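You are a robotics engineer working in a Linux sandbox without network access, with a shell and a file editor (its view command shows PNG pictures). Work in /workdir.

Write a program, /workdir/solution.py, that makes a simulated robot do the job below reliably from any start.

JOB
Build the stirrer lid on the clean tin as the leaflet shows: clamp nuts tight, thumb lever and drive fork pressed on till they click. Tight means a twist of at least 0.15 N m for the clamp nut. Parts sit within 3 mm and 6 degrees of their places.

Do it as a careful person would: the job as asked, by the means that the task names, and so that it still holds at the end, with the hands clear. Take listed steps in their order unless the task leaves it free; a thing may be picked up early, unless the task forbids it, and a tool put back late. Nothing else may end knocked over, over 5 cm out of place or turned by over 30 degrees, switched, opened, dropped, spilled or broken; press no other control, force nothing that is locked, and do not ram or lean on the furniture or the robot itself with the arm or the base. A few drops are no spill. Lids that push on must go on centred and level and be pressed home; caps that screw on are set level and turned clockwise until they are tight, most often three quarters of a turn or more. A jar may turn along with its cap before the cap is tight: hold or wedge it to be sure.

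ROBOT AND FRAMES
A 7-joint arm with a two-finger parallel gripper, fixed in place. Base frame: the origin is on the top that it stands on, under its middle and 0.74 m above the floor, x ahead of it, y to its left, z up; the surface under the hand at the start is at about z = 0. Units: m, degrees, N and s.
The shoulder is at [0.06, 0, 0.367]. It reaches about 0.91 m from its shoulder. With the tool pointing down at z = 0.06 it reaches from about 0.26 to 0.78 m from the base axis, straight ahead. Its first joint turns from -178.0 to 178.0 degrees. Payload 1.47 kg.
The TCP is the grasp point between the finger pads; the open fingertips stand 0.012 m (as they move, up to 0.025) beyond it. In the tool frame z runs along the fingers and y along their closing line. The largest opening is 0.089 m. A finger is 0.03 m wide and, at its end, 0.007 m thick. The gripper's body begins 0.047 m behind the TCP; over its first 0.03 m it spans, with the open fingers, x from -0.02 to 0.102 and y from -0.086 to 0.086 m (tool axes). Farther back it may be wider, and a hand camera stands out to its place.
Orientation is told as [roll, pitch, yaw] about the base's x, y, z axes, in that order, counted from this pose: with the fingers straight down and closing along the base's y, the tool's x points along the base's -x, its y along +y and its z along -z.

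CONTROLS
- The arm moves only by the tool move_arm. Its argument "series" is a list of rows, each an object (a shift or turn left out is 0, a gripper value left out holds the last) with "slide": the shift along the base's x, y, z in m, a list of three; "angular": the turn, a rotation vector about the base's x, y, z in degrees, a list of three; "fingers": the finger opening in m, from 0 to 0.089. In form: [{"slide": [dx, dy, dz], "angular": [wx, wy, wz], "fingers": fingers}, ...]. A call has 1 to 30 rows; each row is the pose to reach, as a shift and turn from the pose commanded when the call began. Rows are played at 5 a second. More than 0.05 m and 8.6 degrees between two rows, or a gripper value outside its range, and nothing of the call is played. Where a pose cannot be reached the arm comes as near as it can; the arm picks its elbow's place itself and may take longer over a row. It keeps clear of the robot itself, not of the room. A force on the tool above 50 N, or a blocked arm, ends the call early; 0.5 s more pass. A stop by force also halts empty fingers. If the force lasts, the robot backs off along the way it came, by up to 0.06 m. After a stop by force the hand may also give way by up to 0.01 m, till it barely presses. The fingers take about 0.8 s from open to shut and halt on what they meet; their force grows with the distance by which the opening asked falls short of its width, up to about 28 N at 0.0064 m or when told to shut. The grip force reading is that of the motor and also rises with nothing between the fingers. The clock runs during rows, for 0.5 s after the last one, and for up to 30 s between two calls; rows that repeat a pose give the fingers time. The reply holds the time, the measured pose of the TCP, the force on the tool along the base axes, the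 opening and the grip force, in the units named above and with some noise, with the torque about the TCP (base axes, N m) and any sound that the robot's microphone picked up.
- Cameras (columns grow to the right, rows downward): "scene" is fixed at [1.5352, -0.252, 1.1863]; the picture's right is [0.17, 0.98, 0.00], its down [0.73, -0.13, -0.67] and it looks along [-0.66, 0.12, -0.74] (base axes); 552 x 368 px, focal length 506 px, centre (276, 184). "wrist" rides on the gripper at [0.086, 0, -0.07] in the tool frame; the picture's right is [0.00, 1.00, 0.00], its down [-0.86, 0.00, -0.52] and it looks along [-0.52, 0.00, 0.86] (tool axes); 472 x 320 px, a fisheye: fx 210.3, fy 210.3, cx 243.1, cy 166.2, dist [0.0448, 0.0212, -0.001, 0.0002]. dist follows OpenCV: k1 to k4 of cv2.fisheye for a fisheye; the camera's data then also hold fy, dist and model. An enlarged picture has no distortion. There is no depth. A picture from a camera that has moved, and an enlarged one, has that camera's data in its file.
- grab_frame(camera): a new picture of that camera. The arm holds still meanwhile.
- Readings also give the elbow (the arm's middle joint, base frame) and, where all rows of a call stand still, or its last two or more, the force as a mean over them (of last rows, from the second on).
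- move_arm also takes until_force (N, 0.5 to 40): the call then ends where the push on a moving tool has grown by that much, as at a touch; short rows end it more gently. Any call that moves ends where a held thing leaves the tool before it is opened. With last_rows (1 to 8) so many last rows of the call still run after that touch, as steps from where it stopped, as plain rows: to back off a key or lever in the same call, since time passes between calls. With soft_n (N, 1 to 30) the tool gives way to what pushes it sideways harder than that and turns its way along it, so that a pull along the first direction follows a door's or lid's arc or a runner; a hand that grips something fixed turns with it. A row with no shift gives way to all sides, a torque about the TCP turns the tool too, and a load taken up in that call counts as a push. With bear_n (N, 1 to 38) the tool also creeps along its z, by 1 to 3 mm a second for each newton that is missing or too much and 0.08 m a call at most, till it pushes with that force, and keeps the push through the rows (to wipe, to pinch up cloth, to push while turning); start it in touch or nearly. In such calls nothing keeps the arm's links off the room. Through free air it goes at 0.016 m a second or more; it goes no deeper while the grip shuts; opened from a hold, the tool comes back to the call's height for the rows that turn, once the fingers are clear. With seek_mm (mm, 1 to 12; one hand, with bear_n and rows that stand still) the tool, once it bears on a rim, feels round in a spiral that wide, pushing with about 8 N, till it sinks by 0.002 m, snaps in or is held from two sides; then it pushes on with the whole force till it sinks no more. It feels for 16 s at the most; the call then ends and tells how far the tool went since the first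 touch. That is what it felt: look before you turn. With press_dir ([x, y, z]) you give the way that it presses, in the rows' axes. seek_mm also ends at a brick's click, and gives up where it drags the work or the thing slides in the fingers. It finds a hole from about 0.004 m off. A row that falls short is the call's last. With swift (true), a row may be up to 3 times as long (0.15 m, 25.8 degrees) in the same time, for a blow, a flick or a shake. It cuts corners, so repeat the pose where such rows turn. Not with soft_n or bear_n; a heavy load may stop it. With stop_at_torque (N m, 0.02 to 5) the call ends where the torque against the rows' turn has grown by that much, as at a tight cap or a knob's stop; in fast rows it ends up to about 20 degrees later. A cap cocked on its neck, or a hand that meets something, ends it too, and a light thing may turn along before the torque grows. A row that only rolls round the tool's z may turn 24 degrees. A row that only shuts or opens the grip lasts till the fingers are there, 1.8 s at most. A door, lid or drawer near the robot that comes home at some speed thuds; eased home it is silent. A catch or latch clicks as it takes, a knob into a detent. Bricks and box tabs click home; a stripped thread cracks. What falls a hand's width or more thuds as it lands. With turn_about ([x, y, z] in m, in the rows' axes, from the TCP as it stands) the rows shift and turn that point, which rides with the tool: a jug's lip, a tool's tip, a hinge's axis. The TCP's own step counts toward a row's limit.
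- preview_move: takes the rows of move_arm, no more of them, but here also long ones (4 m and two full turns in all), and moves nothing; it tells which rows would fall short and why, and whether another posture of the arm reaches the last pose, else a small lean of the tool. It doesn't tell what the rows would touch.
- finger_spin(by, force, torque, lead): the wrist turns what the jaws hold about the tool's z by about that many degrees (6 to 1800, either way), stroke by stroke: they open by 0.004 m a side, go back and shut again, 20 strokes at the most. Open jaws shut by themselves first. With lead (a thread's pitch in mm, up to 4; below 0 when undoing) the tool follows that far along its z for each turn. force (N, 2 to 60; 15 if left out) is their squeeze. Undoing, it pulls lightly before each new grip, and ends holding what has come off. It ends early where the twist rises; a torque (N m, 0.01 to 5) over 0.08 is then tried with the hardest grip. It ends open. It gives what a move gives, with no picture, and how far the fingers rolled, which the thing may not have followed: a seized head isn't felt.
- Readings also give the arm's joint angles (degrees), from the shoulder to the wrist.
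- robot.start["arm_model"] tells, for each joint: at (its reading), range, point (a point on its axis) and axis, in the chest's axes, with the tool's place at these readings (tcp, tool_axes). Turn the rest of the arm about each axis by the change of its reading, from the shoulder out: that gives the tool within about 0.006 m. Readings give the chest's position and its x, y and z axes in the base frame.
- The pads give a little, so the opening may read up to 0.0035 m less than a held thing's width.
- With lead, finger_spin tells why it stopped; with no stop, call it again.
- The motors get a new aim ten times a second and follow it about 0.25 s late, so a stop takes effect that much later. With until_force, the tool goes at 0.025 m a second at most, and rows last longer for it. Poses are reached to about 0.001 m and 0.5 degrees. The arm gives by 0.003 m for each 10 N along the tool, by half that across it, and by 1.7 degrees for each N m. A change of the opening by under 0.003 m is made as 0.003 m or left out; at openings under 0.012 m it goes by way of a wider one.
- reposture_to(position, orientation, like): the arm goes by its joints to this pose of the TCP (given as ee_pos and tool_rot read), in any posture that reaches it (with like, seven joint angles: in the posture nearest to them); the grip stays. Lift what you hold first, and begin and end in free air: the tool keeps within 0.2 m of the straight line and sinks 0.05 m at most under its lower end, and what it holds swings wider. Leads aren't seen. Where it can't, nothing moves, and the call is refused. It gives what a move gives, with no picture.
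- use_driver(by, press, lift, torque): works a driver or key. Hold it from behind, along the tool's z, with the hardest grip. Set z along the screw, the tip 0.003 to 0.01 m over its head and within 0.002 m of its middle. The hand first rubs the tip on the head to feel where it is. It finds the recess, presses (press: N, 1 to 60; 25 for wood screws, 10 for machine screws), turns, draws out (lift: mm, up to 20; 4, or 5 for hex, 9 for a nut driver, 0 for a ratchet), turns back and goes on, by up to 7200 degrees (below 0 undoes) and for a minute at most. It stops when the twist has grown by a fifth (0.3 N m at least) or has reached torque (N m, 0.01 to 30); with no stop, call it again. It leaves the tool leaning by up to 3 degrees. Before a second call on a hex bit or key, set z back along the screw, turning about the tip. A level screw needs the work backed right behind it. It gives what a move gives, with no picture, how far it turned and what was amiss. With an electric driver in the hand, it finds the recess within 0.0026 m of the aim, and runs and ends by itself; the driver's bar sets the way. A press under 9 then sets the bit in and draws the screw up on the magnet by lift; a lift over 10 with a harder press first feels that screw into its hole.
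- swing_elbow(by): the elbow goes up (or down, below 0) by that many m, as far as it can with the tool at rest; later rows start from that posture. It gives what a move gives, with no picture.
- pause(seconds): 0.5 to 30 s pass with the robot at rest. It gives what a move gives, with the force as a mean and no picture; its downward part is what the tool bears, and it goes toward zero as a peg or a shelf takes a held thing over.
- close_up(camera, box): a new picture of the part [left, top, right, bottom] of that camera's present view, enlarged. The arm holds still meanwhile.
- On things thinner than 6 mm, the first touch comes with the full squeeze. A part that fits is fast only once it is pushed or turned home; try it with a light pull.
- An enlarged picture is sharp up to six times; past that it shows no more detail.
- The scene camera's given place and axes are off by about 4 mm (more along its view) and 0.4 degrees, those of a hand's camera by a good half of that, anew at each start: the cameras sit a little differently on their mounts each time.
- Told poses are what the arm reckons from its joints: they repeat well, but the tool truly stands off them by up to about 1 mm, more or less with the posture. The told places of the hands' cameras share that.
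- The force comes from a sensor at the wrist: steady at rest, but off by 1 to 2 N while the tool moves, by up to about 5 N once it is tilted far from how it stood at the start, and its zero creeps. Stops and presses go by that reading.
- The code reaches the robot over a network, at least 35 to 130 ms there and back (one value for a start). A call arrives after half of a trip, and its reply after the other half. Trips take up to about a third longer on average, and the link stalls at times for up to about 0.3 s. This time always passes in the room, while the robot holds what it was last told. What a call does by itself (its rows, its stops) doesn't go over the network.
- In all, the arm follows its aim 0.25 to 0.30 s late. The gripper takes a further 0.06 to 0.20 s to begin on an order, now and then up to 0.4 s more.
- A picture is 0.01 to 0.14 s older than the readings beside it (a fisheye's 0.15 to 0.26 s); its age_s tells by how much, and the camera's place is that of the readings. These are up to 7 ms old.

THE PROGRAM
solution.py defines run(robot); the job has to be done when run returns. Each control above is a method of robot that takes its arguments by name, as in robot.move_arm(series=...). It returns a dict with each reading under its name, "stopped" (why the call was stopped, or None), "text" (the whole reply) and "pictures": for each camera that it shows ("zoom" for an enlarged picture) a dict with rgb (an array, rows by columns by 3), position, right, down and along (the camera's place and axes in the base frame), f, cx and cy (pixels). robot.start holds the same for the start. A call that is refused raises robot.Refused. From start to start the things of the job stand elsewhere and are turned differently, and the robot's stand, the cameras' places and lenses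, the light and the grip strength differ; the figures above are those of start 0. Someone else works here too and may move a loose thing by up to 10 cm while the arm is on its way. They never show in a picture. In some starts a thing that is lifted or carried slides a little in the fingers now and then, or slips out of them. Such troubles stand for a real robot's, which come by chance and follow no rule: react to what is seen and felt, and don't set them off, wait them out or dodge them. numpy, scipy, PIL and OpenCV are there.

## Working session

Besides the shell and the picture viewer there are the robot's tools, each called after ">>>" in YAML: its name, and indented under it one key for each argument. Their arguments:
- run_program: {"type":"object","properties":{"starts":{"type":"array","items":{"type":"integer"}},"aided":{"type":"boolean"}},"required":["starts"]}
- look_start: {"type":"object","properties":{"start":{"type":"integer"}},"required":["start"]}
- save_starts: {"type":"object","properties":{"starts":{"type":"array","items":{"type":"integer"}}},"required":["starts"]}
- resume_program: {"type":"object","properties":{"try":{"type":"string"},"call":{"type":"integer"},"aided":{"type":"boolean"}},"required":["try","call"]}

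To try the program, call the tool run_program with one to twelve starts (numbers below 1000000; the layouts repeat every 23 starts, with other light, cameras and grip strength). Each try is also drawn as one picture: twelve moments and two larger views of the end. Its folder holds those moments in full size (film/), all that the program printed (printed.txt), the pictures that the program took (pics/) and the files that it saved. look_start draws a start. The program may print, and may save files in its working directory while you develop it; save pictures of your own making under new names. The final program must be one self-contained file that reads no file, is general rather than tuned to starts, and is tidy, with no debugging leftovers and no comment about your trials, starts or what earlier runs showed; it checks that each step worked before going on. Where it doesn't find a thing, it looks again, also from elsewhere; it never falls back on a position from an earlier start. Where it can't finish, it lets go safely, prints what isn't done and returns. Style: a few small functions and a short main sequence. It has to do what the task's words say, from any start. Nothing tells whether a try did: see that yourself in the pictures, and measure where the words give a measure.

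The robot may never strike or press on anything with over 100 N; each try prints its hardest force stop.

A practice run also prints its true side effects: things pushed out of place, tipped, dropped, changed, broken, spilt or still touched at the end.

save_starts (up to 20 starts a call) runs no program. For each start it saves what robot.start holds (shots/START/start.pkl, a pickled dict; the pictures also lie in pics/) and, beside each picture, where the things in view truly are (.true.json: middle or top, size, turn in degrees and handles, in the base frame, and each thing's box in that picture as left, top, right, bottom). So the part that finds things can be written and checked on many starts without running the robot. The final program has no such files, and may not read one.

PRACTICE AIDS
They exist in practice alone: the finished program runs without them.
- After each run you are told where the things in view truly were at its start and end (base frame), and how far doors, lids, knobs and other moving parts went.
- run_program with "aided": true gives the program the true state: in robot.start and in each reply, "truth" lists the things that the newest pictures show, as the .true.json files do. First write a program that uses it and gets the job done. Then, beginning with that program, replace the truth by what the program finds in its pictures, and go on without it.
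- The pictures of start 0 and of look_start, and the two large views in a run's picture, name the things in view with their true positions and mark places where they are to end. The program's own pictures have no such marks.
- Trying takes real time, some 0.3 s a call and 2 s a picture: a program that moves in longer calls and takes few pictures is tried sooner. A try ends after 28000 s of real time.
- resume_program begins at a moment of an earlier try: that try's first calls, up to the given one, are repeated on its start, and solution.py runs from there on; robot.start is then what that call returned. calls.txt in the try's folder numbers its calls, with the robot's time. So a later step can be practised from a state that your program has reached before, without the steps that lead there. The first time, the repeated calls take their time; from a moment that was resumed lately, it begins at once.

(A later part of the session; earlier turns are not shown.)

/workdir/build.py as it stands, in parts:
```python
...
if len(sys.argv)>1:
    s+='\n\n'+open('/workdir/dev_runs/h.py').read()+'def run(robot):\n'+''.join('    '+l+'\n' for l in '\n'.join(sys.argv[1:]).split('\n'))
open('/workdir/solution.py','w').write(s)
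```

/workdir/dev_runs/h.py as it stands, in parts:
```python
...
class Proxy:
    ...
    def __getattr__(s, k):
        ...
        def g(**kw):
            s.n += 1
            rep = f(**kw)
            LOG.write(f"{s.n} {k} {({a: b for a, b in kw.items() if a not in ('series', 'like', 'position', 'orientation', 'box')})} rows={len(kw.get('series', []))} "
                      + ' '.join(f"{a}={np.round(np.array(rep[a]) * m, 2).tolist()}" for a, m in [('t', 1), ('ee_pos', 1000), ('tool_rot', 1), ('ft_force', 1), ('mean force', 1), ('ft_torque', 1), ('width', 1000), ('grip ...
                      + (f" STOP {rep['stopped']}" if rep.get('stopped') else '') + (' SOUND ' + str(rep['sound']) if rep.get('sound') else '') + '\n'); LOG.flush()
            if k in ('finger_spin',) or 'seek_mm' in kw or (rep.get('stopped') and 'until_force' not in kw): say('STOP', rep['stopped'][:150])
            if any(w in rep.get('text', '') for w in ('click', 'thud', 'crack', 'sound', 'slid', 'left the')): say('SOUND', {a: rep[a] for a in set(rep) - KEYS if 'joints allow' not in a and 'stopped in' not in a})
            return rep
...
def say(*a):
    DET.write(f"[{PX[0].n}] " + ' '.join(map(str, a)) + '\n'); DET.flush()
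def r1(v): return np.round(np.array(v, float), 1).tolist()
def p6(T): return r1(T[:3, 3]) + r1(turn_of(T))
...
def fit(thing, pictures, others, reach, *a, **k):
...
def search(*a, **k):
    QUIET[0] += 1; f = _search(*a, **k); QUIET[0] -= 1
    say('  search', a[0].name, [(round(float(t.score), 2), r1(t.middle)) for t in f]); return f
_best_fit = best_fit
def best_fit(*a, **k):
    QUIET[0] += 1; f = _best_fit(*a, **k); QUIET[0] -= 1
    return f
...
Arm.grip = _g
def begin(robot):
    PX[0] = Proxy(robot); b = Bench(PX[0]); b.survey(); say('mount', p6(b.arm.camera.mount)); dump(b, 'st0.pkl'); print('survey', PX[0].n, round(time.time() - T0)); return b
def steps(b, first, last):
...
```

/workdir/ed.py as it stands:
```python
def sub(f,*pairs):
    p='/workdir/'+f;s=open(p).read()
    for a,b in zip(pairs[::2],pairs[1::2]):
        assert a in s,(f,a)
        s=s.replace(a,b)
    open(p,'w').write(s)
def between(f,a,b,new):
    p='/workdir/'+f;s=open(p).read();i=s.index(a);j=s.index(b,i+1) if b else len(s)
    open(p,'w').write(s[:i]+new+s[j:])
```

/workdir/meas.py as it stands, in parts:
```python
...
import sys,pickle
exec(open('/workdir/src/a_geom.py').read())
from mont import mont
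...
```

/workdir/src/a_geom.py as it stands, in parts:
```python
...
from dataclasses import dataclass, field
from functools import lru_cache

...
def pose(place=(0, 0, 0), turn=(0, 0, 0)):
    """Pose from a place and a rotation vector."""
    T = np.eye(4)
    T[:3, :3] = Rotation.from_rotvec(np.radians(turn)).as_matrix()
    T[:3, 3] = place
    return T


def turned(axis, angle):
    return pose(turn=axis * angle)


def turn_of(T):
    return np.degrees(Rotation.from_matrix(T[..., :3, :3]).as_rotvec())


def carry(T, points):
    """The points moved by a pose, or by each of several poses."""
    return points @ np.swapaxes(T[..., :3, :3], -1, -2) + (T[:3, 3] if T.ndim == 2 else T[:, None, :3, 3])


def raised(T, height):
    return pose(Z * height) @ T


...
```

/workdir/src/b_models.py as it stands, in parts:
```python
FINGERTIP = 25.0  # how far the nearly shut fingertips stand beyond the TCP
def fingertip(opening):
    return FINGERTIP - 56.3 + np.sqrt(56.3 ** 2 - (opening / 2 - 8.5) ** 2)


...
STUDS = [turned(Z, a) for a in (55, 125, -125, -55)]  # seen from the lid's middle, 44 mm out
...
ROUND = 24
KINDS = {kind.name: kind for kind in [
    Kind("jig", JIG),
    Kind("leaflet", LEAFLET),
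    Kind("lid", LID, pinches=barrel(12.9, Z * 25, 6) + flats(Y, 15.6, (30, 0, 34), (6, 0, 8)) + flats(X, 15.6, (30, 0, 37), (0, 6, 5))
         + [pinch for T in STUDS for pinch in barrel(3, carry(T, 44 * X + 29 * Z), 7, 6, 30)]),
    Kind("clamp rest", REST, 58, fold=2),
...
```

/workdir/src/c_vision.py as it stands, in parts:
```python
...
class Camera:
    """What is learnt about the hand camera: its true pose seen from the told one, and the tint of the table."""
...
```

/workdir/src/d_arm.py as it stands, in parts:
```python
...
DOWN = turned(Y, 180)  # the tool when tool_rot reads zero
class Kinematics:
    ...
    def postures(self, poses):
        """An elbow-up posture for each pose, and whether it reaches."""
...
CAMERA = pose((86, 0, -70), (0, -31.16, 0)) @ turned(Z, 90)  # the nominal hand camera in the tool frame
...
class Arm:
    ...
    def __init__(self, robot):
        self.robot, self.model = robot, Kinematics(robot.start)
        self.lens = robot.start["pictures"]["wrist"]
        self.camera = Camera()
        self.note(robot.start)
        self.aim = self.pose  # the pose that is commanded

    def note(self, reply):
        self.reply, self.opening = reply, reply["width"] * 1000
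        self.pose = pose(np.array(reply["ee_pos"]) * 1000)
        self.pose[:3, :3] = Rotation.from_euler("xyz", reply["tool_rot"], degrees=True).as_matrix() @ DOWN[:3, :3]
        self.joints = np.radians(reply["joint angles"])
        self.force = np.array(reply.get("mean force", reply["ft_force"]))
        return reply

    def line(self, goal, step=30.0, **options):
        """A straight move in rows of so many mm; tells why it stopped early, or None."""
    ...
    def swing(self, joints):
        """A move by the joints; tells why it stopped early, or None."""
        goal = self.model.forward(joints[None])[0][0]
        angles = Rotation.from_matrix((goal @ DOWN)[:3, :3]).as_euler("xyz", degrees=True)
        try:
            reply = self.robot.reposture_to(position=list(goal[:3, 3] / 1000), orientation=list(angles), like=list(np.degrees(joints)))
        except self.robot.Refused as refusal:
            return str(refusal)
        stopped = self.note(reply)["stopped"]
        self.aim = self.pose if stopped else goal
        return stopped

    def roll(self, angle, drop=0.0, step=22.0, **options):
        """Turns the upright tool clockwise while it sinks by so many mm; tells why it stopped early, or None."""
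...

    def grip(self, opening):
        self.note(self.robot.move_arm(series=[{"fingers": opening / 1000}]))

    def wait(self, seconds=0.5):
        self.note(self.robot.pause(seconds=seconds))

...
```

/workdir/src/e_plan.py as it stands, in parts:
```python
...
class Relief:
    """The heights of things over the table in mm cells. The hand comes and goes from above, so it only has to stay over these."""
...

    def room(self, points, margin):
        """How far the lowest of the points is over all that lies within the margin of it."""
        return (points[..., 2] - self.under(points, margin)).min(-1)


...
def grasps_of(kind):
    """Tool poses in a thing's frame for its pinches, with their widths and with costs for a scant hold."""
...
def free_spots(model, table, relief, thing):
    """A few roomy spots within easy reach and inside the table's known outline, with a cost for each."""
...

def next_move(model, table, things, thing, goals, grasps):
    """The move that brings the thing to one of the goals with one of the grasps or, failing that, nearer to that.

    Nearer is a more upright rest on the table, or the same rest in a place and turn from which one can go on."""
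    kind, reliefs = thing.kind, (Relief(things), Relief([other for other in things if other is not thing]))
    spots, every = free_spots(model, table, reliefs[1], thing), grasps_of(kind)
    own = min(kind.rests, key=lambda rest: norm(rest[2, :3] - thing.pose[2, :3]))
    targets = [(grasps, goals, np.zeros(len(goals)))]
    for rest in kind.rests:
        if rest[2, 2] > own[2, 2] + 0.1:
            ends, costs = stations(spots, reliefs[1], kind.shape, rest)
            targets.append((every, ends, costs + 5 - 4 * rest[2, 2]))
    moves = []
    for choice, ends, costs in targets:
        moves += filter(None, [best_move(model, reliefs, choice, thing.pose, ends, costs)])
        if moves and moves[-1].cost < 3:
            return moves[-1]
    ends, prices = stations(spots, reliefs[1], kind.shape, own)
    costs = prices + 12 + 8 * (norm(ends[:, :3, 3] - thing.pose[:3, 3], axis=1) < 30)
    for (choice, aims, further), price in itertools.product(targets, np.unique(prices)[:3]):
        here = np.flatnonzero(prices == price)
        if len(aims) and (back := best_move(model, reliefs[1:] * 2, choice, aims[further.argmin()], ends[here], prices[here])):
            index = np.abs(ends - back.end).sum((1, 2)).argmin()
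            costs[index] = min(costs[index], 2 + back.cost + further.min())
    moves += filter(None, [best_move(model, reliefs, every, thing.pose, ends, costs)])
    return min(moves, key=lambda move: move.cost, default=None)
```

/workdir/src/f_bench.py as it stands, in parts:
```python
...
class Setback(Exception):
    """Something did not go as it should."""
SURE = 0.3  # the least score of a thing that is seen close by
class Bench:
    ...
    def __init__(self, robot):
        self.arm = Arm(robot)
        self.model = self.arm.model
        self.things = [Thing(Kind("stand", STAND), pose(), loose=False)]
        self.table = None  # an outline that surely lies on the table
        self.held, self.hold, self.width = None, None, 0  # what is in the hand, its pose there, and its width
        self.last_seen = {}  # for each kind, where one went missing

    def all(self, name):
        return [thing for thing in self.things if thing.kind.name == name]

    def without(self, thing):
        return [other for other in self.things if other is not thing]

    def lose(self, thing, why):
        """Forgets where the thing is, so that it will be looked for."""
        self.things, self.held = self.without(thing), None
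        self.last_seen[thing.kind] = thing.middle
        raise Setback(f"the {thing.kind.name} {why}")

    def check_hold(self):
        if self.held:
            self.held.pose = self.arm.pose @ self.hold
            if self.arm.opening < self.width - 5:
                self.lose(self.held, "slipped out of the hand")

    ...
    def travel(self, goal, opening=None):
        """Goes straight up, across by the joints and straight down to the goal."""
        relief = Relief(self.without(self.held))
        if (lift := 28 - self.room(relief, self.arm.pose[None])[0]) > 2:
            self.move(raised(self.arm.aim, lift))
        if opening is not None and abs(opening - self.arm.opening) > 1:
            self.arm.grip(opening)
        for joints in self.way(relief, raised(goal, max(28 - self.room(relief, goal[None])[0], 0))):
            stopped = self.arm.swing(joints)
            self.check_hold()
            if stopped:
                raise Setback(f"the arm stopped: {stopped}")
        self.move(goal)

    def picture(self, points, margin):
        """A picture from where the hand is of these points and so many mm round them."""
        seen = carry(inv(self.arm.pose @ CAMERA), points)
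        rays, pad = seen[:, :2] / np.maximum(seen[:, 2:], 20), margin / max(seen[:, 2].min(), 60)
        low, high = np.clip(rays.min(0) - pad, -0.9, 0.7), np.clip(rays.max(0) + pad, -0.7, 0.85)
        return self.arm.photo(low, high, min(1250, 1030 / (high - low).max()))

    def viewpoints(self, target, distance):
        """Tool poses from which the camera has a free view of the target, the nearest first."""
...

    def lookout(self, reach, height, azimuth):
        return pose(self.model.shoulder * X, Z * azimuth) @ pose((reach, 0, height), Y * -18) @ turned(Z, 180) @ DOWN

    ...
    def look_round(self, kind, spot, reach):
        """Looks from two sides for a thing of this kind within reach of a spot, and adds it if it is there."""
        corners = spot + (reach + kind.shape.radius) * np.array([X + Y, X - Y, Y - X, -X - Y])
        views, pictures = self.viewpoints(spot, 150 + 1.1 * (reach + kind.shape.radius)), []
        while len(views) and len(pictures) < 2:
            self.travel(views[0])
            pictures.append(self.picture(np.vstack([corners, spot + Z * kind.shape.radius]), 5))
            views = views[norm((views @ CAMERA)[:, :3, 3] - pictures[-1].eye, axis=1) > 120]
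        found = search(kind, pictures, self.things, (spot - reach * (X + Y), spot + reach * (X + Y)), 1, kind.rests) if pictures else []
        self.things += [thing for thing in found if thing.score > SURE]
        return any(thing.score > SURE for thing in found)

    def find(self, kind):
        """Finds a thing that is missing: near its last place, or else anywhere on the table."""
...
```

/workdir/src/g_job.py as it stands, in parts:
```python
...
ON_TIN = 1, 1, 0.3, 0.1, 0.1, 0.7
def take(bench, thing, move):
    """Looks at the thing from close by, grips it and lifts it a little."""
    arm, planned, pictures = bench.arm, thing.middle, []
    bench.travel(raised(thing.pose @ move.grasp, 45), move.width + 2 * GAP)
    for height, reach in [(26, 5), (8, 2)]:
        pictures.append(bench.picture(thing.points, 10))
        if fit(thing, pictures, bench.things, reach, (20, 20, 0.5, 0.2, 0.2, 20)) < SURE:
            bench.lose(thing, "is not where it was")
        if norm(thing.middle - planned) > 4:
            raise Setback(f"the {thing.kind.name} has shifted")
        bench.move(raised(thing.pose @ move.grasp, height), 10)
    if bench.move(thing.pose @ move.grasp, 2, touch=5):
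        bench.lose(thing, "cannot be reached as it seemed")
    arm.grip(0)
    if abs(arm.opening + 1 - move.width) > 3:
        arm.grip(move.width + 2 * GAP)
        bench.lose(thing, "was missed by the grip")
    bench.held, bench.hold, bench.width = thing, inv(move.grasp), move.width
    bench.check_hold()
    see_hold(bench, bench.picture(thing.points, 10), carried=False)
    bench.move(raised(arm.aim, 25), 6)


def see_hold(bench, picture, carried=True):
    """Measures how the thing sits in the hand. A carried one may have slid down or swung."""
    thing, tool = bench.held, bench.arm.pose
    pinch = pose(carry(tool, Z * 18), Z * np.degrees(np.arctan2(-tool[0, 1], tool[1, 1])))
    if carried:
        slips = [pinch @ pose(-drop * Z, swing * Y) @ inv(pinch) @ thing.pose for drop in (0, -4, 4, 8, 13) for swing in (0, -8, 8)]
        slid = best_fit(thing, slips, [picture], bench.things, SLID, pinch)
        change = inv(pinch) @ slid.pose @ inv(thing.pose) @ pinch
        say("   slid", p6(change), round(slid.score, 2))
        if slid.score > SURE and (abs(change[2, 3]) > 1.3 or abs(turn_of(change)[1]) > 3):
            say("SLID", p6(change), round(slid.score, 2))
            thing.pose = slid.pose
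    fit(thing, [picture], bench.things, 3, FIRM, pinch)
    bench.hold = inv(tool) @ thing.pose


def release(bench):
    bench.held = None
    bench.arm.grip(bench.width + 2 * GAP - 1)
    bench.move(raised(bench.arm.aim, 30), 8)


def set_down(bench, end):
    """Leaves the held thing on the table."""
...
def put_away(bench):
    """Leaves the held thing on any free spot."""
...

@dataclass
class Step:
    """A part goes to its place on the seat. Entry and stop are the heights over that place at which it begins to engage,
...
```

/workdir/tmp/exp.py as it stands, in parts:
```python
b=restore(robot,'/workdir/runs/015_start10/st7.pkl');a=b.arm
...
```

View /workdir/tmp/a.png

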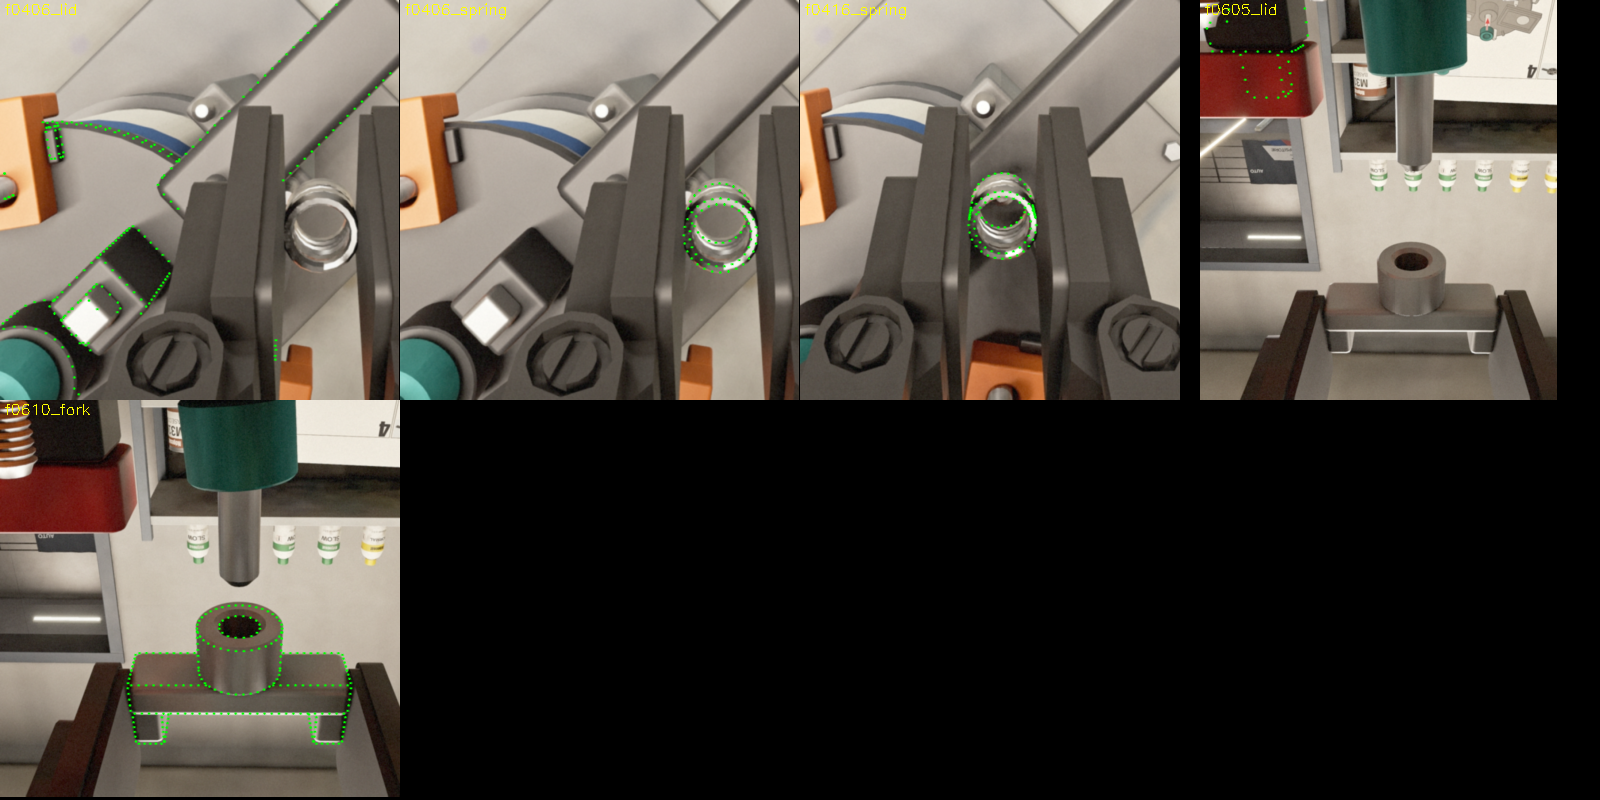

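```bash
cd /workdir && awk '/plan fork/,0' runs/021_start10/detail.txt | grep -E "fit|slid|grip|plan" | cut -c1-150 | head -20
```

```text
[572]   plan fork [352.8, -86.2, 7.6] c8.9 w48 t10/-91 to[425.6, -212.4, 184.6] at[10.4, 0.0, 22.7]
[573]   grip 56.0 -> 56.4 0.0N f[-0.6, 0.1, 0.1]
[578]   fit fork n1 s0.63 d[-0.5, -0.5, -0.1] r[0.0, 0.0, 0.2] at[352.3, -86.8, 7.5]
[581]   fit fork n2 s0.71 d[-0.1, 0.0, -0.3] r[0.0, -0.0, -0.1] at[352.2, -86.7, 7.2]
[584]   grip 0.0 -> 48.0 27.4N f[-0.6, 0.1, 0.4]
[588]   fit fork n1 s0.68 d[0.5, -0.5, -0.0] r[0.1, -0.1, 0.0] at[352.6, -86.1, 7.2] hand
[600]   fit lid n1 s0.18 d[-0.0, -0.3, -0.1] r[0.0, 0.0, -0.1] at[443.5, -231.3, 151.8]
[600]    slid [0.0, -0.3, 0.1, 0.0, 0.2, 0.0] 0.65
[600]   fit fork n1 s0.65 d[-0.1, -0.3, -0.0] r[0.0, 0.1, 0.0] at[408.3, -194.8, 235.2] hand
[605]   fit lid n2 s0.31 d[-0.1, -0.2, 0.0] r[0.0, 0.0, -0.2] at[443.4, -231.6, 151.8]
[605]    slid [0.4, -0.2, 1.4, 0.0, -2.6, 0.1] 0.66
[605]   fit fork n1 s0.64 d[0.4, 0.0, -0.0] r[-0.0, 0.3, 0.0] at[426.5, -212.2, 236.5] hand
[610]   fit lid n3 s0.40 d[0.1, 0.0, -0.4] r[0.0, -0.0, 1.0] at[443.5, -231.5, 151.4]
[610]    slid [0.0, 0.2, 0.2, 0.0, 0.9, -0.0] 0.65
[610]   fit fork n1 s0.64 d[-0.6, 0.3, -0.0] r[-0.1, 0.4, -0.1] at[424.8, -212.7, 220.0] hand
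[617]    slid [-0.0, 0.2, -1.0, -0.0, 1.2, 0.0] 0.68
[617]   fit fork n1 s0.65 d[1.0, 0.2, -0.0] r[0.0, 0.2, 0.0] at[427.3, -211.1, 214.4] hand
[623]    slid [-0.0, -0.3, 0.4, 0.0, 0.4, 0.1] 0.67
[623]   fit fork n1 s0.67 d[-0.6, -0.3, -0.0] r[-0.0, 0.2, 0.0] at[426.4, -213.7, 214.1] hand
```

```bash
cd /workdir && python3 - <<'E'
from ed import *
sub('src/d_arm.py',"""        self.camera = Camera()
""","""        self.camera, self.clicks = Camera(), 0
""","""        self.force = np.array(reply.get("mean force", reply["ft_force"]))
""","""        self.force = np.array(reply.get("mean force", reply["ft_force"]))
        self.clicks += any(sound in str(reply.get("heard")) for sound in ("snap", "click"))
""","""        except self.robot.Refused as refusal:
            return str(refusal)
""","""        except self.robot.Refused:
            return self.line(goal)
""","""    def grip(self, opening):""",'''    def feel(self):
        """Lets the held thing feel round for the hole below it."""
        self.note(self.robot.move_arm(series=[{}, {}], bear_n=6, seek_mm=4, press_dir=[0, 0, -1]))
        self.aim = self.pose

    def grip(self, opening):''')
sub('src/e_plan.py',"thing, goals, grasps):","thing, goals, grasps, fitting):","to one of the goals with one of the grasps or","to one of the goals with one of the fitting grasps or",
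"    spots, every = free_spots(model, table, reliefs[1], thing), grasps_of(kind)\n","    spots = free_spots(model, table, reliefs[1], thing)\n",
"[(grasps, goals, np.zeros(len(goals)))]","[(tuple(a[fitting] for a in grasps), goals, np.zeros(len(goals)))]","targets.append((every,","targets.append((grasps,","reliefs, every, thing.pose","reliefs, grasps, thing.pose")
between('src/f_bench.py','    def check_hold','    def room','''    def check(self, stopped=None):
        """Keeps track of the held thing, and raises a setback if it is gone or the arm was stopped."""
        if self.held:
            if stopped:
                self.arm.wait(1)
            self.held.pose = self.arm.pose @ self.hold
            if self.arm.opening < self.width - 5:
                self.lose(self.held, "slipped out of the hand")
        if stopped:
            raise Setback(f"the arm stopped: {stopped}")

    def move(self, goal, step=30.0, touch=None):
        """A straight move; with a touch in newtons, it tells whether that ended it."""
        stopped = self.arm.line(goal, step, **({"until_force": touch} if touch else {}))
        touched = bool(stopped) and "as much as was asked" in stopped
        self.check(None if touched else stopped)
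        return touched

''')
sub('src/f_bench.py',"""            stopped = self.arm.swing(joints)
            self.check_hold()
            if stopped:
                raise Setback(f"the arm stopped: {stopped}")
""","""            self.check(self.arm.swing(joints))
""","def picture(self, points, margin):","def picture(self, points, margin, pixels=1030):","1030 / (high","pixels / (high",
"""    def lookout(self""",'''    def two_pictures(self, points, target, distance, pixels=1030):
        """Pictures of the points from two sides."""
        views, pictures = self.viewpoints(target, distance), []
        while len(views) and len(pictures) < 2:
            self.travel(views[0])
            pictures.append(self.picture(points, 5, pixels))
            views = views[norm((views @ CAMERA)[:, :3, 3] - pictures[-1].eye, axis=1) > 0.7 * distance]
        if not pictures:
            raise Setback("the hand cannot get a view")
        return pictures

    def lookout(self''')
between('src/f_bench.py','        views, pictures = self.viewpoints(spot,','        self.things += [thing for thing in found','''        pictures = self.two_pictures(np.vstack([corners, spot + Z * kind.shape.radius]), spot, 150 + 1.1 * (reach + kind.shape.radius))
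        found = search(kind, pictures, self.things, (spot - reach * (X + Y), spot + reach * (X + Y)), 1, kind.rests)
''')
sub('src/f_bench.py',"""        self.last_seen = {}""","""        self.grasp, self.shunned = pose(), []  # the last grasp, and those that came before a setback
        self.last_seen = {}""")
sub('src/g_job.py',"    bench.check_hold()\n","    bench.check()\n","abs(change[2, 3]) > 1.3 or abs(turn_of(change)[1]) > 3","abs(change[2, 3]) > 1.8 or abs(turn_of(change)[1]) * thing.kind.shape.radius > 80",
"    arm, planned, pictures = bench.arm, thing.middle, []\n","    arm, planned, pictures, bench.grasp = bench.arm, thing.middle, [], move.grasp\n")
between('src/g_job.py','@dataclass\nclass Step',None,'''# ---------------------------------------------------------------- the job

@dataclass
class Step:
    """A part goes to its place on the seat. Entry and stop are the heights over that place at which it begins to engage,
    and down to which it slides under a light push; the finish brings it home from there."""
    part: str
    seat: str
    place: np.ndarray
    entry: float
    stop: float = 0
    finish: object = None

    def goals(self, bench):
        """The poses that the part may have in the end."""
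        fold = KINDS[self.part].fold
        return np.array([bench.all(self.seat)[0].pose @ self.place @ turned(Z, 360 * k / fold) for k in range(fold)])

    def goal(self, bench, like):
        return min(self.goals(bench), key=lambda T: norm(T[:3, :3] - like[:3, :3]))

    def mounted(self, bench):
        """The part that has been put there, if any."""
        place = self.goals(bench)[0, :2, 3]
        return next((thing for thing in bench.all(self.part) if not thing.loose and norm(thing.pose[:2, 3] - place) < 15), None)


def fetch(bench, step):
    """Gets a loose part into the hand so that it can go to its place; tells the pose it is to have there."""
    kind, goals = KINDS[step.part], step.goals(bench)
    poses, widths, costs = grasps_of(kind)
    costs = costs + sum(2.0 * (np.sum(poses[:, :3, :3] * T[:3, :3], (1, 2)) > 2.95) for T in bench.shunned)
    fitting = (poses[:, 2, 2] < -0.999) & (norm(poses[:, :2, 3], axis=1) < 0.5) | (step.finish is not screw)
    while len(bench.all(step.part)) < kind.count:
        bench.find(kind)
    for _ in range(6):
        plans = [(next_move(bench.model, bench.table, bench.things, thing, goals, (poses, widths, costs), fitting), thing)
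                 for thing in bench.all(step.part) if thing.loose]
        move, thing = min((plan for plan in plans if plan[0]), key=lambda plan: plan[0].cost, default=(None, None))
        if not move:
            raise Setback(f"no {step.part} can be gripped")
        take(bench, thing, move)
        if np.abs(goals - move.end).sum((1, 2)).min() == 0:
            return move.end
        set_down(bench, move.end)
    raise Setback(f"the {step.part} does not come upright")


def line_up(bench, step, like):
    """Brings the held part just over its place by sight, with a first look from the side."""
    thing, seat, pictures = bench.held, bench.all(step.seat)[0], []

    def over(height, aside=0):
        return raised(step.goal(bench, like), step.entry + height) @ inv(bench.hold) @ pose(aside * Y)

    lift = 25 + max(8 - bench.room(Relief(bench.without(thing)), np.array([over(25, aside) for aside in (0, 12, 25)])).min(), 0)
    bench.travel(over(lift, 25))
    for height in (lift, 10, 3):
        wanted = carry(step.goal(bench, like), thing.kind.shape.points)
        around = seat.points[norm(seat.points - wanted.mean(0), axis=1) < 40]
        pictures.append(bench.picture(np.vstack([thing.points, wanted, around]), 8))
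        fit(seat, pictures, bench.things, 2, ON_TIN)
        see_hold(bench, pictures[-1])
        bench.move(over(height), 10)


def lower(bench, step):
    """Lowers the held part by feel as far as a light push takes it."""
    arm, free = bench.arm, bench.arm.force[2]

    def way_left():
        return bench.held.pose[2, 3] - step.goals(bench)[0, 2, 3] - step.stop

    for _ in range(3):
        bench.move(raised(arm.aim, -way_left() - 4), 1.2, touch=4)
        say("height", round(way_left(), 1))
        if (before := way_left()) < 1.2:
            return
        arm.feel()
        bench.check()
        say("felt", round(way_left(), 1), r1((inv(step.goal(bench, bench.held.pose)) @ bench.held.pose)[:2, 3]))
        if way_left() < 2.5:
            return
        if way_left() > before - 1.5:
            break
    bench.move(raised(arm.aim, 2))
    if arm.force[2] > free - 1.2:
        raise Setback(f"the {step.part} does not go in")
    bench.move(raised(arm.aim, -2))  # it pulls at its seat, so it has caught


def inspect(bench, step):
    """Looks at the mounted part from two sides; tells how high it stands over its place."""
    thing, seat = step.mounted(bench), bench.all(step.seat)[0]
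    top = raised(bench.all("jig")[0].pose, 160)
    points = np.vstack([thing.points, carry(top, 65 * np.array([X, Y, -X, -Y, Z / 2]) - 20 * Z)])
    pictures = bench.two_pictures(points, (top[:3, 3] + thing.points[thing.points[:, 2].argmax()]) / 2, 175, 515)
    fit(seat, pictures, bench.things, 2, ON_TIN)
    goal = step.goal(bench, thing.pose)
    seen = best_fit(thing, [thing.pose, *(raised(goal, h) for h in {0, 3, step.stop, step.entry})], pictures, bench.things, MOUNTED)
    thing.pose, thing.score = seen.pose, seen.score
    say("INSPECT", step.part, p6(inv(goal) @ thing.pose), round(seen.score, 2))
    watch(bench, pictures)
    if thing.score < SURE:
        bench.lose(thing, "is not seen in its place")
    for seal in bench.all("seal"):
        if not seal.loose:
            fit(seal, pictures, bench.things, 2, MOUNTED)
    off = inv(goal) @ thing.pose
    if norm(off[:2, 3]) > 2.7 or norm(turn_of(off)[:2 if thing.kind.fold == ROUND else 3]) > 5.5 or off[2, 3] > step.stop + 3:
        thing.loose = True
        raise Setback(f"the {step.part} does not sit right")
    return off[2, 3]


def press(bench, step, top, opening=0, yaw=90):
    """Pushes straight down on the part's top with the fingertips, harder and harder, till it clicks or is home."""
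    arm, thing = bench.arm, step.mounted(bench)
    tools = np.array([step.goals(bench)[0] @ pose(Z * (top + fingertip(opening)), Z * a) @ DOWN for a in (yaw, yaw + 180)])
    joints, reached = bench.model.postures(tools)
    home = tools[np.argmin(np.abs(joints[:, 6]) + 9 * ~reached)]
    bench.travel(raised(home, step.stop + 25), opening)
    free, clicks = arm.force, arm.clicks
    bench.move(raised(home, -3), 2, touch=4)
    while arm.clicks == clicks and (push := arm.force - free)[2] < 39 and arm.pose[2, 3] > home[2, 3] - 4:
        before = arm.pose[2, 3]
        bench.move(pose(0.1 * push * (1, 1, 0) - 2 * Z) @ arm.aim, 1)
        say("push", r1((arm.pose - home)[:3, 3]), r1(arm.force - free))
        if opening and before - arm.pose[2, 3] < 0.3 and before < home[2, 3] + 1 and push[2] > 15:
            break
    thing.pose = raised(step.goal(bench, thing.pose), max(arm.pose[2, 3] - home[2, 3], 0))
    bench.move(raised(arm.pose, 1) @ inv(arm.pose) @ pose((arm.pose - arm.aim)[2, 3] * Z) @ arm.aim)
    if opening:
        arm.grip(opening + 5)
    bench.move(raised(arm.aim, 45))


def screw(bench, step):
    """Runs the nut down stroke by stroke, and then tightens it in small steps."""
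    arm, nut = bench.arm, step.mounted(bench)
    tool = pose(np.r_[step.goals(bench)[0, :2, 3], nut.pose[2, 3] + 18.5 + FINGERTIP]) @ DOWN
    tool = tool @ turned(Z, -150 - np.degrees(bench.model.postures(tool)[0][0, 6]))
    bench.travel(raised(tool, 20), 29)
    if bench.move(tool, 2, touch=5):
        raise Setback("the hand met the nut")
    idle, twists = [], []
    while len(idle) < 13:
        idle.append(arm.reply["ft_torque"][2])
        arm.grip(0)
        if arm.roll(280, 0.8, stop_at_torque=0.1):
            break
        arm.grip(29)
        arm.roll(-280, step=23.5)
    while len(twists) < 9 and np.sum(np.array(twists) > 0.19) < 2:
        arm.roll(4, step=2)
        twists.append(arm.reply["ft_torque"][2] - np.mean(idle))
    say("twists", len(idle), r1(np.array(twists) * 100))
    arm.grip(29)
    bench.move(raised(arm.aim, 30), 8)
    if np.sort(twists)[-2:].mean() < 0.16:
        nut.loose = max(twists) < 0.07
        raise Setback("the nut is not tight")
    nut.pose = step.goal(bench, nut.pose)


MOUNTED = 2, 2, 3, 2, 2, 4
SEALING = Step("seal", "lid", pose(Z * 32.5), 38, 34, partial(press, top=14, opening=13.5, yaw=0))
STEPS = [Step("paddle", "jig", pose(Z * 12), 120),
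         Step("lid", "jig", pose(Z * 124.5), 70),
         SEALING,
         *[Step("clamp", "lid", T @ pose((44, 0, 14)), 23) for T in STUDS],
         *[Step("nut", "lid", T @ pose((44, 0, 26)), 11, 6, screw) for T in STUDS],
         Step("slide", "lid", pose((-45.6, 0, 20)), 4.5),
         Step("spring", "lid", pose((61.9, 0, 25.5)), 10),
         Step("lever", "lid", pose((30, 0, 44)), 9, 1.5, partial(press, top=11.5)),
         Step("fork", "lid", pose(Z * 59.5), 11.5, 1.5, partial(press, top=18.9))]


def build(bench, step):
    """Does what is still to do of one step, and checks it."""
    if not step.mounted(bench):
        line_up(bench, step, fetch(bench, step))
        lower(bench, step)
        bench.held.loose = False
        release(bench)
    height = inspect(bench, step)
    if step.finish:
        step.finish(bench, step)
        height = inspect(bench, step)
    if height > 2.2:
        step.mounted(bench).loose = not step.finish
        raise Setback(f"the {step.part} stands too high")
    if (seal := SEALING.mounted(bench)) and seal.pose[2, 3] > SEALING.goals(bench)[0, 2, 3] + 1.3 and step.part != "fork":
        SEALING.finish(bench, SEALING)


def persist(bench, step):
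    bench.shunned = []
    for _ in range(8):
        try:
            if bench.held:
                put_away(bench)
            return build(bench, step)
        except Setback as setback:
            print(f"{setback}; trying again")
            say("SETBACK", setback)
            bench.shunned.append(bench.grasp)
    raise Setback(f"the {step.part} is not in place")
''')
sub('src/g_job.py',"bench.move(raised(arm.pose, 1) @ inv(arm.pose) @ pose((arm.pose - arm.aim)[2, 3] * Z) @ arm.aim)","bench.move(raised(pose((arm.pose - home)[:3, 3]) @ home, 1))")
sub('src/a_geom.py',"import lru_cache","import lru_cache, partial")
sub('dev_runs/h.py',"say('STOP', rep['stopped'][:150])","say('STOP', (rep['stopped'] or '')[:110])",
"any(w in rep.get('text', '') for w in ('click', 'thud', 'crack', 'sound', 'slid', 'left the'))","'heard' in rep","""def begin(robot):""","""def watch(b, pictures):
    QUIET[0] += 1; out = []
    for s in STEPS[2:]:
        if b.all('lid') and not b.all('lid')[0].loose and (t := s.mounted(b)):
            u = _best_fit(t, [t.pose], pictures, b.things, MOUNTED); o = inv(s.goal(b, u.pose)) @ u.pose
            out.append(f"{s.part[:3]}({norm(o[:2, 3]):.1f} z{o[2, 3]:.1f}" + (f" y{turn_of(o)[2]:.0f}" if t.kind.fold < 9 else '') + f" s{u.score * 10:.0f})")
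    QUIET[0] -= 1; say('WATCH', *out)
def begin(robot):""")
E
./py build.py "steps(begin(robot),0,15)"; ./py -c "import solution"; rm -f log.txt detail.txt; grep -n "check_hold" src/*
```

```text
(no output)
```

>>> run_program:
  starts: [0,1,2]

```text
start 0: the program ran to its end; ended at 1764 s after 1218 calls; force stops 2, the hardest at 76 N; side effects: wt nut is still touched; picture: runs/022_start0/film.png
truly, at the start (base frame, m): stirrer paddle middle [0.302, -0.105, 0.092], turned 107.0 degrees; stirrer lid middle [0.793, -0.236, 0.027], turned -69.0 degrees; shaft seal middle [0.619, -0.265, 0.007], turned 160.0 degrees; rim clamp middle [0.489, 0.22, 0.007], turned -33.0 degrees; rim clamp middle [0.447, -0.197, 0.007], turned -43.0 degrees; rim clamp middle [0.362, 0.185, 0.007], turned -123.0 degrees; rim clamp middle [0.248, 0.096, 0.007], turned 96.0 degrees; pouring slide middle [0.558, 0.087, 0.012], turned 157.0 degrees; lever spring middle [0.457, 0.092, 0.009], turned 18.0 degrees; clamp nut middle [0.662, -0.025, 0.011], turned -159.0 degrees; clamp nut middle [0.306, 0.122, 0.011], turned -26.0 degrees; clamp nut middle [0.335, 0.079, 0.011], turned 85.0 degrees; clamp nut middle [0.306, 0.295, 0.011], turned 63.0 degrees; thumb lever middle [0.667, -0.333, 0.006], turned -140.0 degrees; drive fork middle [0.708, -0.438, 0.008], turned -127.0 degrees; clamp rest middle [0.424, 0.184, 0.006], turned 135.0 degrees
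truly, at the end (base frame, m): stirrer lid middle [0.512, -0.087, 0.152], turned 133.0 degrees; shaft seal middle [0.531, -0.107, 0.165], turned 162.0 degrees; rim clamp middle [0.52, -0.156, 0.14], turned -99.0 degrees; rim clamp middle [0.58, -0.099, 0.14], turned 8.0 degrees; rim clamp middle [0.539, -0.057, 0.14], turned 78.0 degrees; pouring slide middle [0.558, 0.087, 0.012], turned 157.0 degrees; clamp nut middle [0.662, -0.025, 0.011], turned -159.0 degrees; clamp nut middle [0.486, -0.113, 0.166], turned 39.0 degrees; clamp nut middle [0.42, -0.219, 0.038], turned 48.0 degrees; clamp nut middle [0.521, -0.15, 0.166], turned 19.0 degrees; thumb lever middle [0.667, -0.333, 0.006], turned -140.0 degrees; drive fork middle [0.708, -0.438, 0.008], turned -127.0 degrees; leaflet middle [0.515, -0.514, 0.133], turned 133.0 degrees; clamp rest middle [0.424, 0.184, 0.006], turned 135.0 degrees
solution.py:450: RuntimeWarning: Mean of empty slice.
  results.append([np.maximum(edges, 0).mean(0) * np.abs(paint).mean(0) ** 2, (edges >= 0).mean(0)])
  ret = um.true_divide(
survey 69 139
0 paddle n123 211s s0.57 [-0.9, -0.7, -1.4, 0.1, -0.1, 0.0]
1 lid n176 298s s0.63 [-0.6, 0.0, -0.0, 0.0, -0.0, -0.0]
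the arm stopped: stopped in row 3: the held thing left the tool; the commanded pose is now the measured one; trying again
the arm stopped: stopped in row 1: the force on the tool passed its limit at 50 N (the readings are from after the stop); the commanded pose is now the measured one; trying again
2 seal n284 530s s0.77 [-0.7, -1.1, -0.1, 0.4, -1.2, -135.1]
3 clamp n327 604s s0.75 [-0.6, 0.2, 0.6, 0.7, 0.0, -0.1]
4 clamp n371 668s s0.78 [0.9, -0.2, 0.7, -1.2, -0.2, 0.1]
the arm finds no way; trying again
the arm stopped: the force on the tool passed its limit at 76 N (the readings are from after the stop); the commanded pose is now the measured one; trying again
5 clamp n467 800s s0.75 [1.1, -0.2, 0.5, -1.0, 0.1, -0.2]
6 clamp n511 851s s0.73 [-0.2, 0.0, 0.2, 0.8, 0.7, 0.1]
the arm finds no way; trying again
the arm finds no way; trying again
the arm finds no way; trying again
the arm finds no way; trying again
the arm finds no way; trying again
the arm finds no way; trying again
7 nut n783 1313s s0.62 [0.3, -1.4, 1.2, -0.8, -0.3, -134.7]
the arm finds no way; trying again
the arm finds no way; trying again
the arm finds no way; trying again
the arm finds no way; trying again
the arm finds no way; trying again
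the arm finds no way; trying again
8 nut n1063 1815s s0.62 [-0.3, -0.3, 1.8, 1.1, 0.7, 150.0]
the arm finds no way; trying again
the arm finds no way; trying again
the arm finds no way; trying again
the arm finds no way; trying again
the arm finds no way; trying again
the arm finds no way; trying again
the arm finds no way; trying again
the arm finds no way; trying again
step 9 failed Setback('the nut is not in place') 1218

start 1: the program ran to its end; ended at 1163 s after 838 calls; force stops 0; side effects: wt nut is still touched; picture: runs/022_start1/film.png
truly, at the start (base frame, m): stirrer paddle middle [0.242, 0.106, 0.092], turned 38.0 degrees; stirrer lid middle [0.7, 0.004, 0.027], turned 128.0 degrees; shaft seal middle [0.521, -0.186, 0.007], turned -35.0 degrees; rim clamp middle [0.553, 0.232, 0.007], turned 169.0 degrees; rim clamp middle [0.259, 0.373, 0.007], turned -69.0 degrees; rim clamp middle [0.255, 0.23, 0.007], turned 116.0 degrees; rim clamp middle [0.4, 0.126, 0.007], turned -130.0 degrees; pouring slide middle [0.407, -0.089, 0.012], turned -30.0 degrees; lever spring middle [0.537, 0.109, 0.009], turned -141.0 degrees; clamp nut middle [0.323, 0.153, 0.011], turned 103.0 degrees; clamp nut middle [0.337, 0.016, 0.011], turned -19.0 degrees; clamp nut middle [0.291, 0.408, 0.011], turned 152.0 degrees; clamp nut middle [0.483, 0.157, 0.011], turned 142.0 degrees; thumb lever middle [0.713, -0.244, 0.006], turned 65.0 degrees; drive fork middle [0.744, -0.323, 0.008], turned 19.0 degrees; clamp rest middle [0.389, 0.29, 0.006], turned 135.0 degrees
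truly, at the end (base frame, m): stirrer lid middle [0.476, 0.02, 0.152], turned 134.0 degrees; shaft seal middle [0.495, 0.0, 0.165], turned -32.0 degrees; rim clamp middle [0.504, 0.049, 0.14], turned 77.0 degrees; rim clamp middle [0.484, -0.049, 0.14], turned -103.0 degrees; rim clamp middle [0.544, 0.008, 0.14], turned 8.0 degrees; rim clamp middle [0.443, -0.007, 0.14], turned -174.0 degrees; pouring slide middle [0.407, -0.089, 0.012], turned -30.0 degrees; lever spring middle [0.537, 0.109, 0.009], turned -141.0 degrees; clamp nut middle [0.537, 0.007, 0.166], turned 42.0 degrees; clamp nut middle [0.337, 0.015, 0.071], turned -107.0 degrees; clamp nut middle [0.45, -0.006, 0.166], turned -147.0 degrees; clamp nut middle [0.485, -0.043, 0.166], turned 69.0 degrees; thumb lever middle [0.713, -0.244, 0.006], turned 65.0 degrees; drive fork middle [0.744, -0.323, 0.008], turned 19.0 degrees; clamp rest middle [0.389, 0.29, 0.006], turned 135.0 degrees; leaflet middle [0.46, -0.379, 0.133], turned 135.0 degrees
solution.py:450: RuntimeWarning: Mean of empty slice.
  results.append([np.maximum(edges, 0).mean(0) * np.abs(paint).mean(0) ** 2, (edges >= 0).mean(0)])
  ret = um.true_divide(
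survey 69 142
0 paddle n117 214s s0.60 [-0.8, -1.6, -1.5, 0.1, -0.1, 179.5]
1 lid n168 289s s0.56 [-0.4, 0.1, -0.7, 0.1, -0.1, -0.1]
2 seal n243 412s s0.78 [-0.6, -1.0, 0.3, 0.1, -2.3, -135.0]
the clamp is not where it was; trying again
3 clamp n301 505s s0.72 [-0.5, 0.8, 0.4, 1.3, -0.2, -0.2]
4 clamp n344 577s s0.72 [-0.6, 0.3, 0.3, 1.1, -1.1, 0.3]
5 clamp n387 648s s0.75 [0.6, -0.5, 1.0, 0.9, 0.1, 0.2]
6 clamp n426 698s s0.73 [0.8, -0.2, -0.1, -0.8, -0.8, -0.4]
7 nut n541 938s s0.53 [0.2, -0.5, 0.9, -1.4, -0.6, 15.0]
8 nut n686 1197s s0.60 [0.0, 0.1, 0.8, 0.6, -0.6, 165.3]
9 nut n824 1450s s0.63 [-0.5, 2.1, 0.8, 0.1, -2.3, 60.2]
the arm finds no way; trying again
the arm finds no way; trying again
the arm finds no way; trying again
the arm finds no way; trying again
the arm finds no way; trying again
the arm finds no way; trying again
the arm finds no way; trying again
the arm finds no way; trying again
step 10 failed Setback('the nut is not in place') 838

start 2: the program ran to its end; ended at 628 s after 603 calls; force stops 0; side effects: none; picture: runs/022_start2/film.png
truly, at the start (base frame, m): stirrer paddle middle [0.274, -0.022, 0.092], turned -135.0 degrees; stirrer lid middle [0.838, -0.286, 0.027], turned -158.0 degrees; shaft seal middle [0.598, -0.225, 0.007], turned 126.0 degrees; rim clamp middle [0.603, 0.054, 0.007], turned 63.0 degrees; rim clamp middle [0.282, 0.28, 0.007], turned 165.0 degrees; rim clamp middle [0.311, 0.117, 0.007], turned -48.0 degrees; rim clamp middle [0.635, 0.117, 0.007], turned 17.0 degrees; pouring slide middle [0.363, 0.021, 0.012], turned -36.0 degrees; lever spring middle [0.409, 0.185, 0.009], turned 84.0 degrees; clamp nut middle [0.577, 0.146, 0.011], turned -174.0 degrees; clamp nut middle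 [0.324, 0.209, 0.011], turned 7.0 degrees; clamp nut middle [0.368, 0.411, 0.011], turned -58.0 degrees; clamp nut middle [0.451, 0.119, 0.011], turned 80.0 degrees; thumb lever middle [0.785, -0.038, 0.006], turned -162.0 degrees; drive fork middle [0.627, -0.112, 0.008], turned 158.0 degrees; clamp rest middle [0.424, 0.255, 0.006], turned 135.0 degrees
truly, at the end (base frame, m): stirrer paddle middle [0.531, -0.037, 0.104], turned -38.0 degrees; stirrer lid middle [0.512, -0.018, 0.152], turned 135.0 degrees; shaft seal middle [0.535, -0.034, 0.196], turned 131.0 degrees; rim clamp middle [0.603, 0.054, 0.007], turned 63.0 degrees; rim clamp middle [0.282, 0.28, 0.007], turned 165.0 degrees; rim clamp middle [0.311, 0.117, 0.007], turned -48.0 degrees; rim clamp middle [0.635, 0.117, 0.007], turned 17.0 degrees; pouring slide middle [0.363, 0.021, 0.012], turned -36.0 degrees; lever spring middle [0.409, 0.185, 0.009], turned 84.0 degrees; clamp nut middle [0.577, 0.146, 0.011], turned -174.0 degrees; clamp nut middle [0.324, 0.209, 0.011], turned 7.0 degrees; clamp nut middle [0.368, 0.411, 0.011], turned -58.0 degrees; clamp nut middle [0.451, 0.119, 0.011], turned 80.0 degrees; thumb lever middle [0.785, -0.038, 0.006], turned -162.0 degrees; drive fork middle [0.627, -0.112, 0.008], turned 158.0 degrees
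solution.py:450: RuntimeWarning: Mean of empty slice.
  results.append([np.maximum(edges, 0).mean(0) * np.abs(paint).mean(0) ** 2, (edges >= 0).mean(0)])
  ret = um.true_divide(
survey 69 139
0 paddle n123 210s s0.44 [-0.4, -1.9, -0.7, 0.3, -0.2, -0.5]
1 lid n177 300s s0.49 [0.9, -1.2, 0.3, -0.5, -0.9, -0.4]
the arm stopped: stopped in row 3: the held thing left the tool; the commanded pose is now the measured one; trying again
the arm stopped: stopped in row 2: the held thing left the tool; the commanded pose is now the measured one; trying again
the arm stopped: stopped in row 3: the held thing left the tool; the commanded pose is now the measured one; trying again
the seal is not seen in its place; trying again
the arm finds no way; trying again
the arm finds no way; trying again
the arm finds no way; trying again
the arm finds no way; trying again
step 2 failed Setback('the seal is not in place') 603
```

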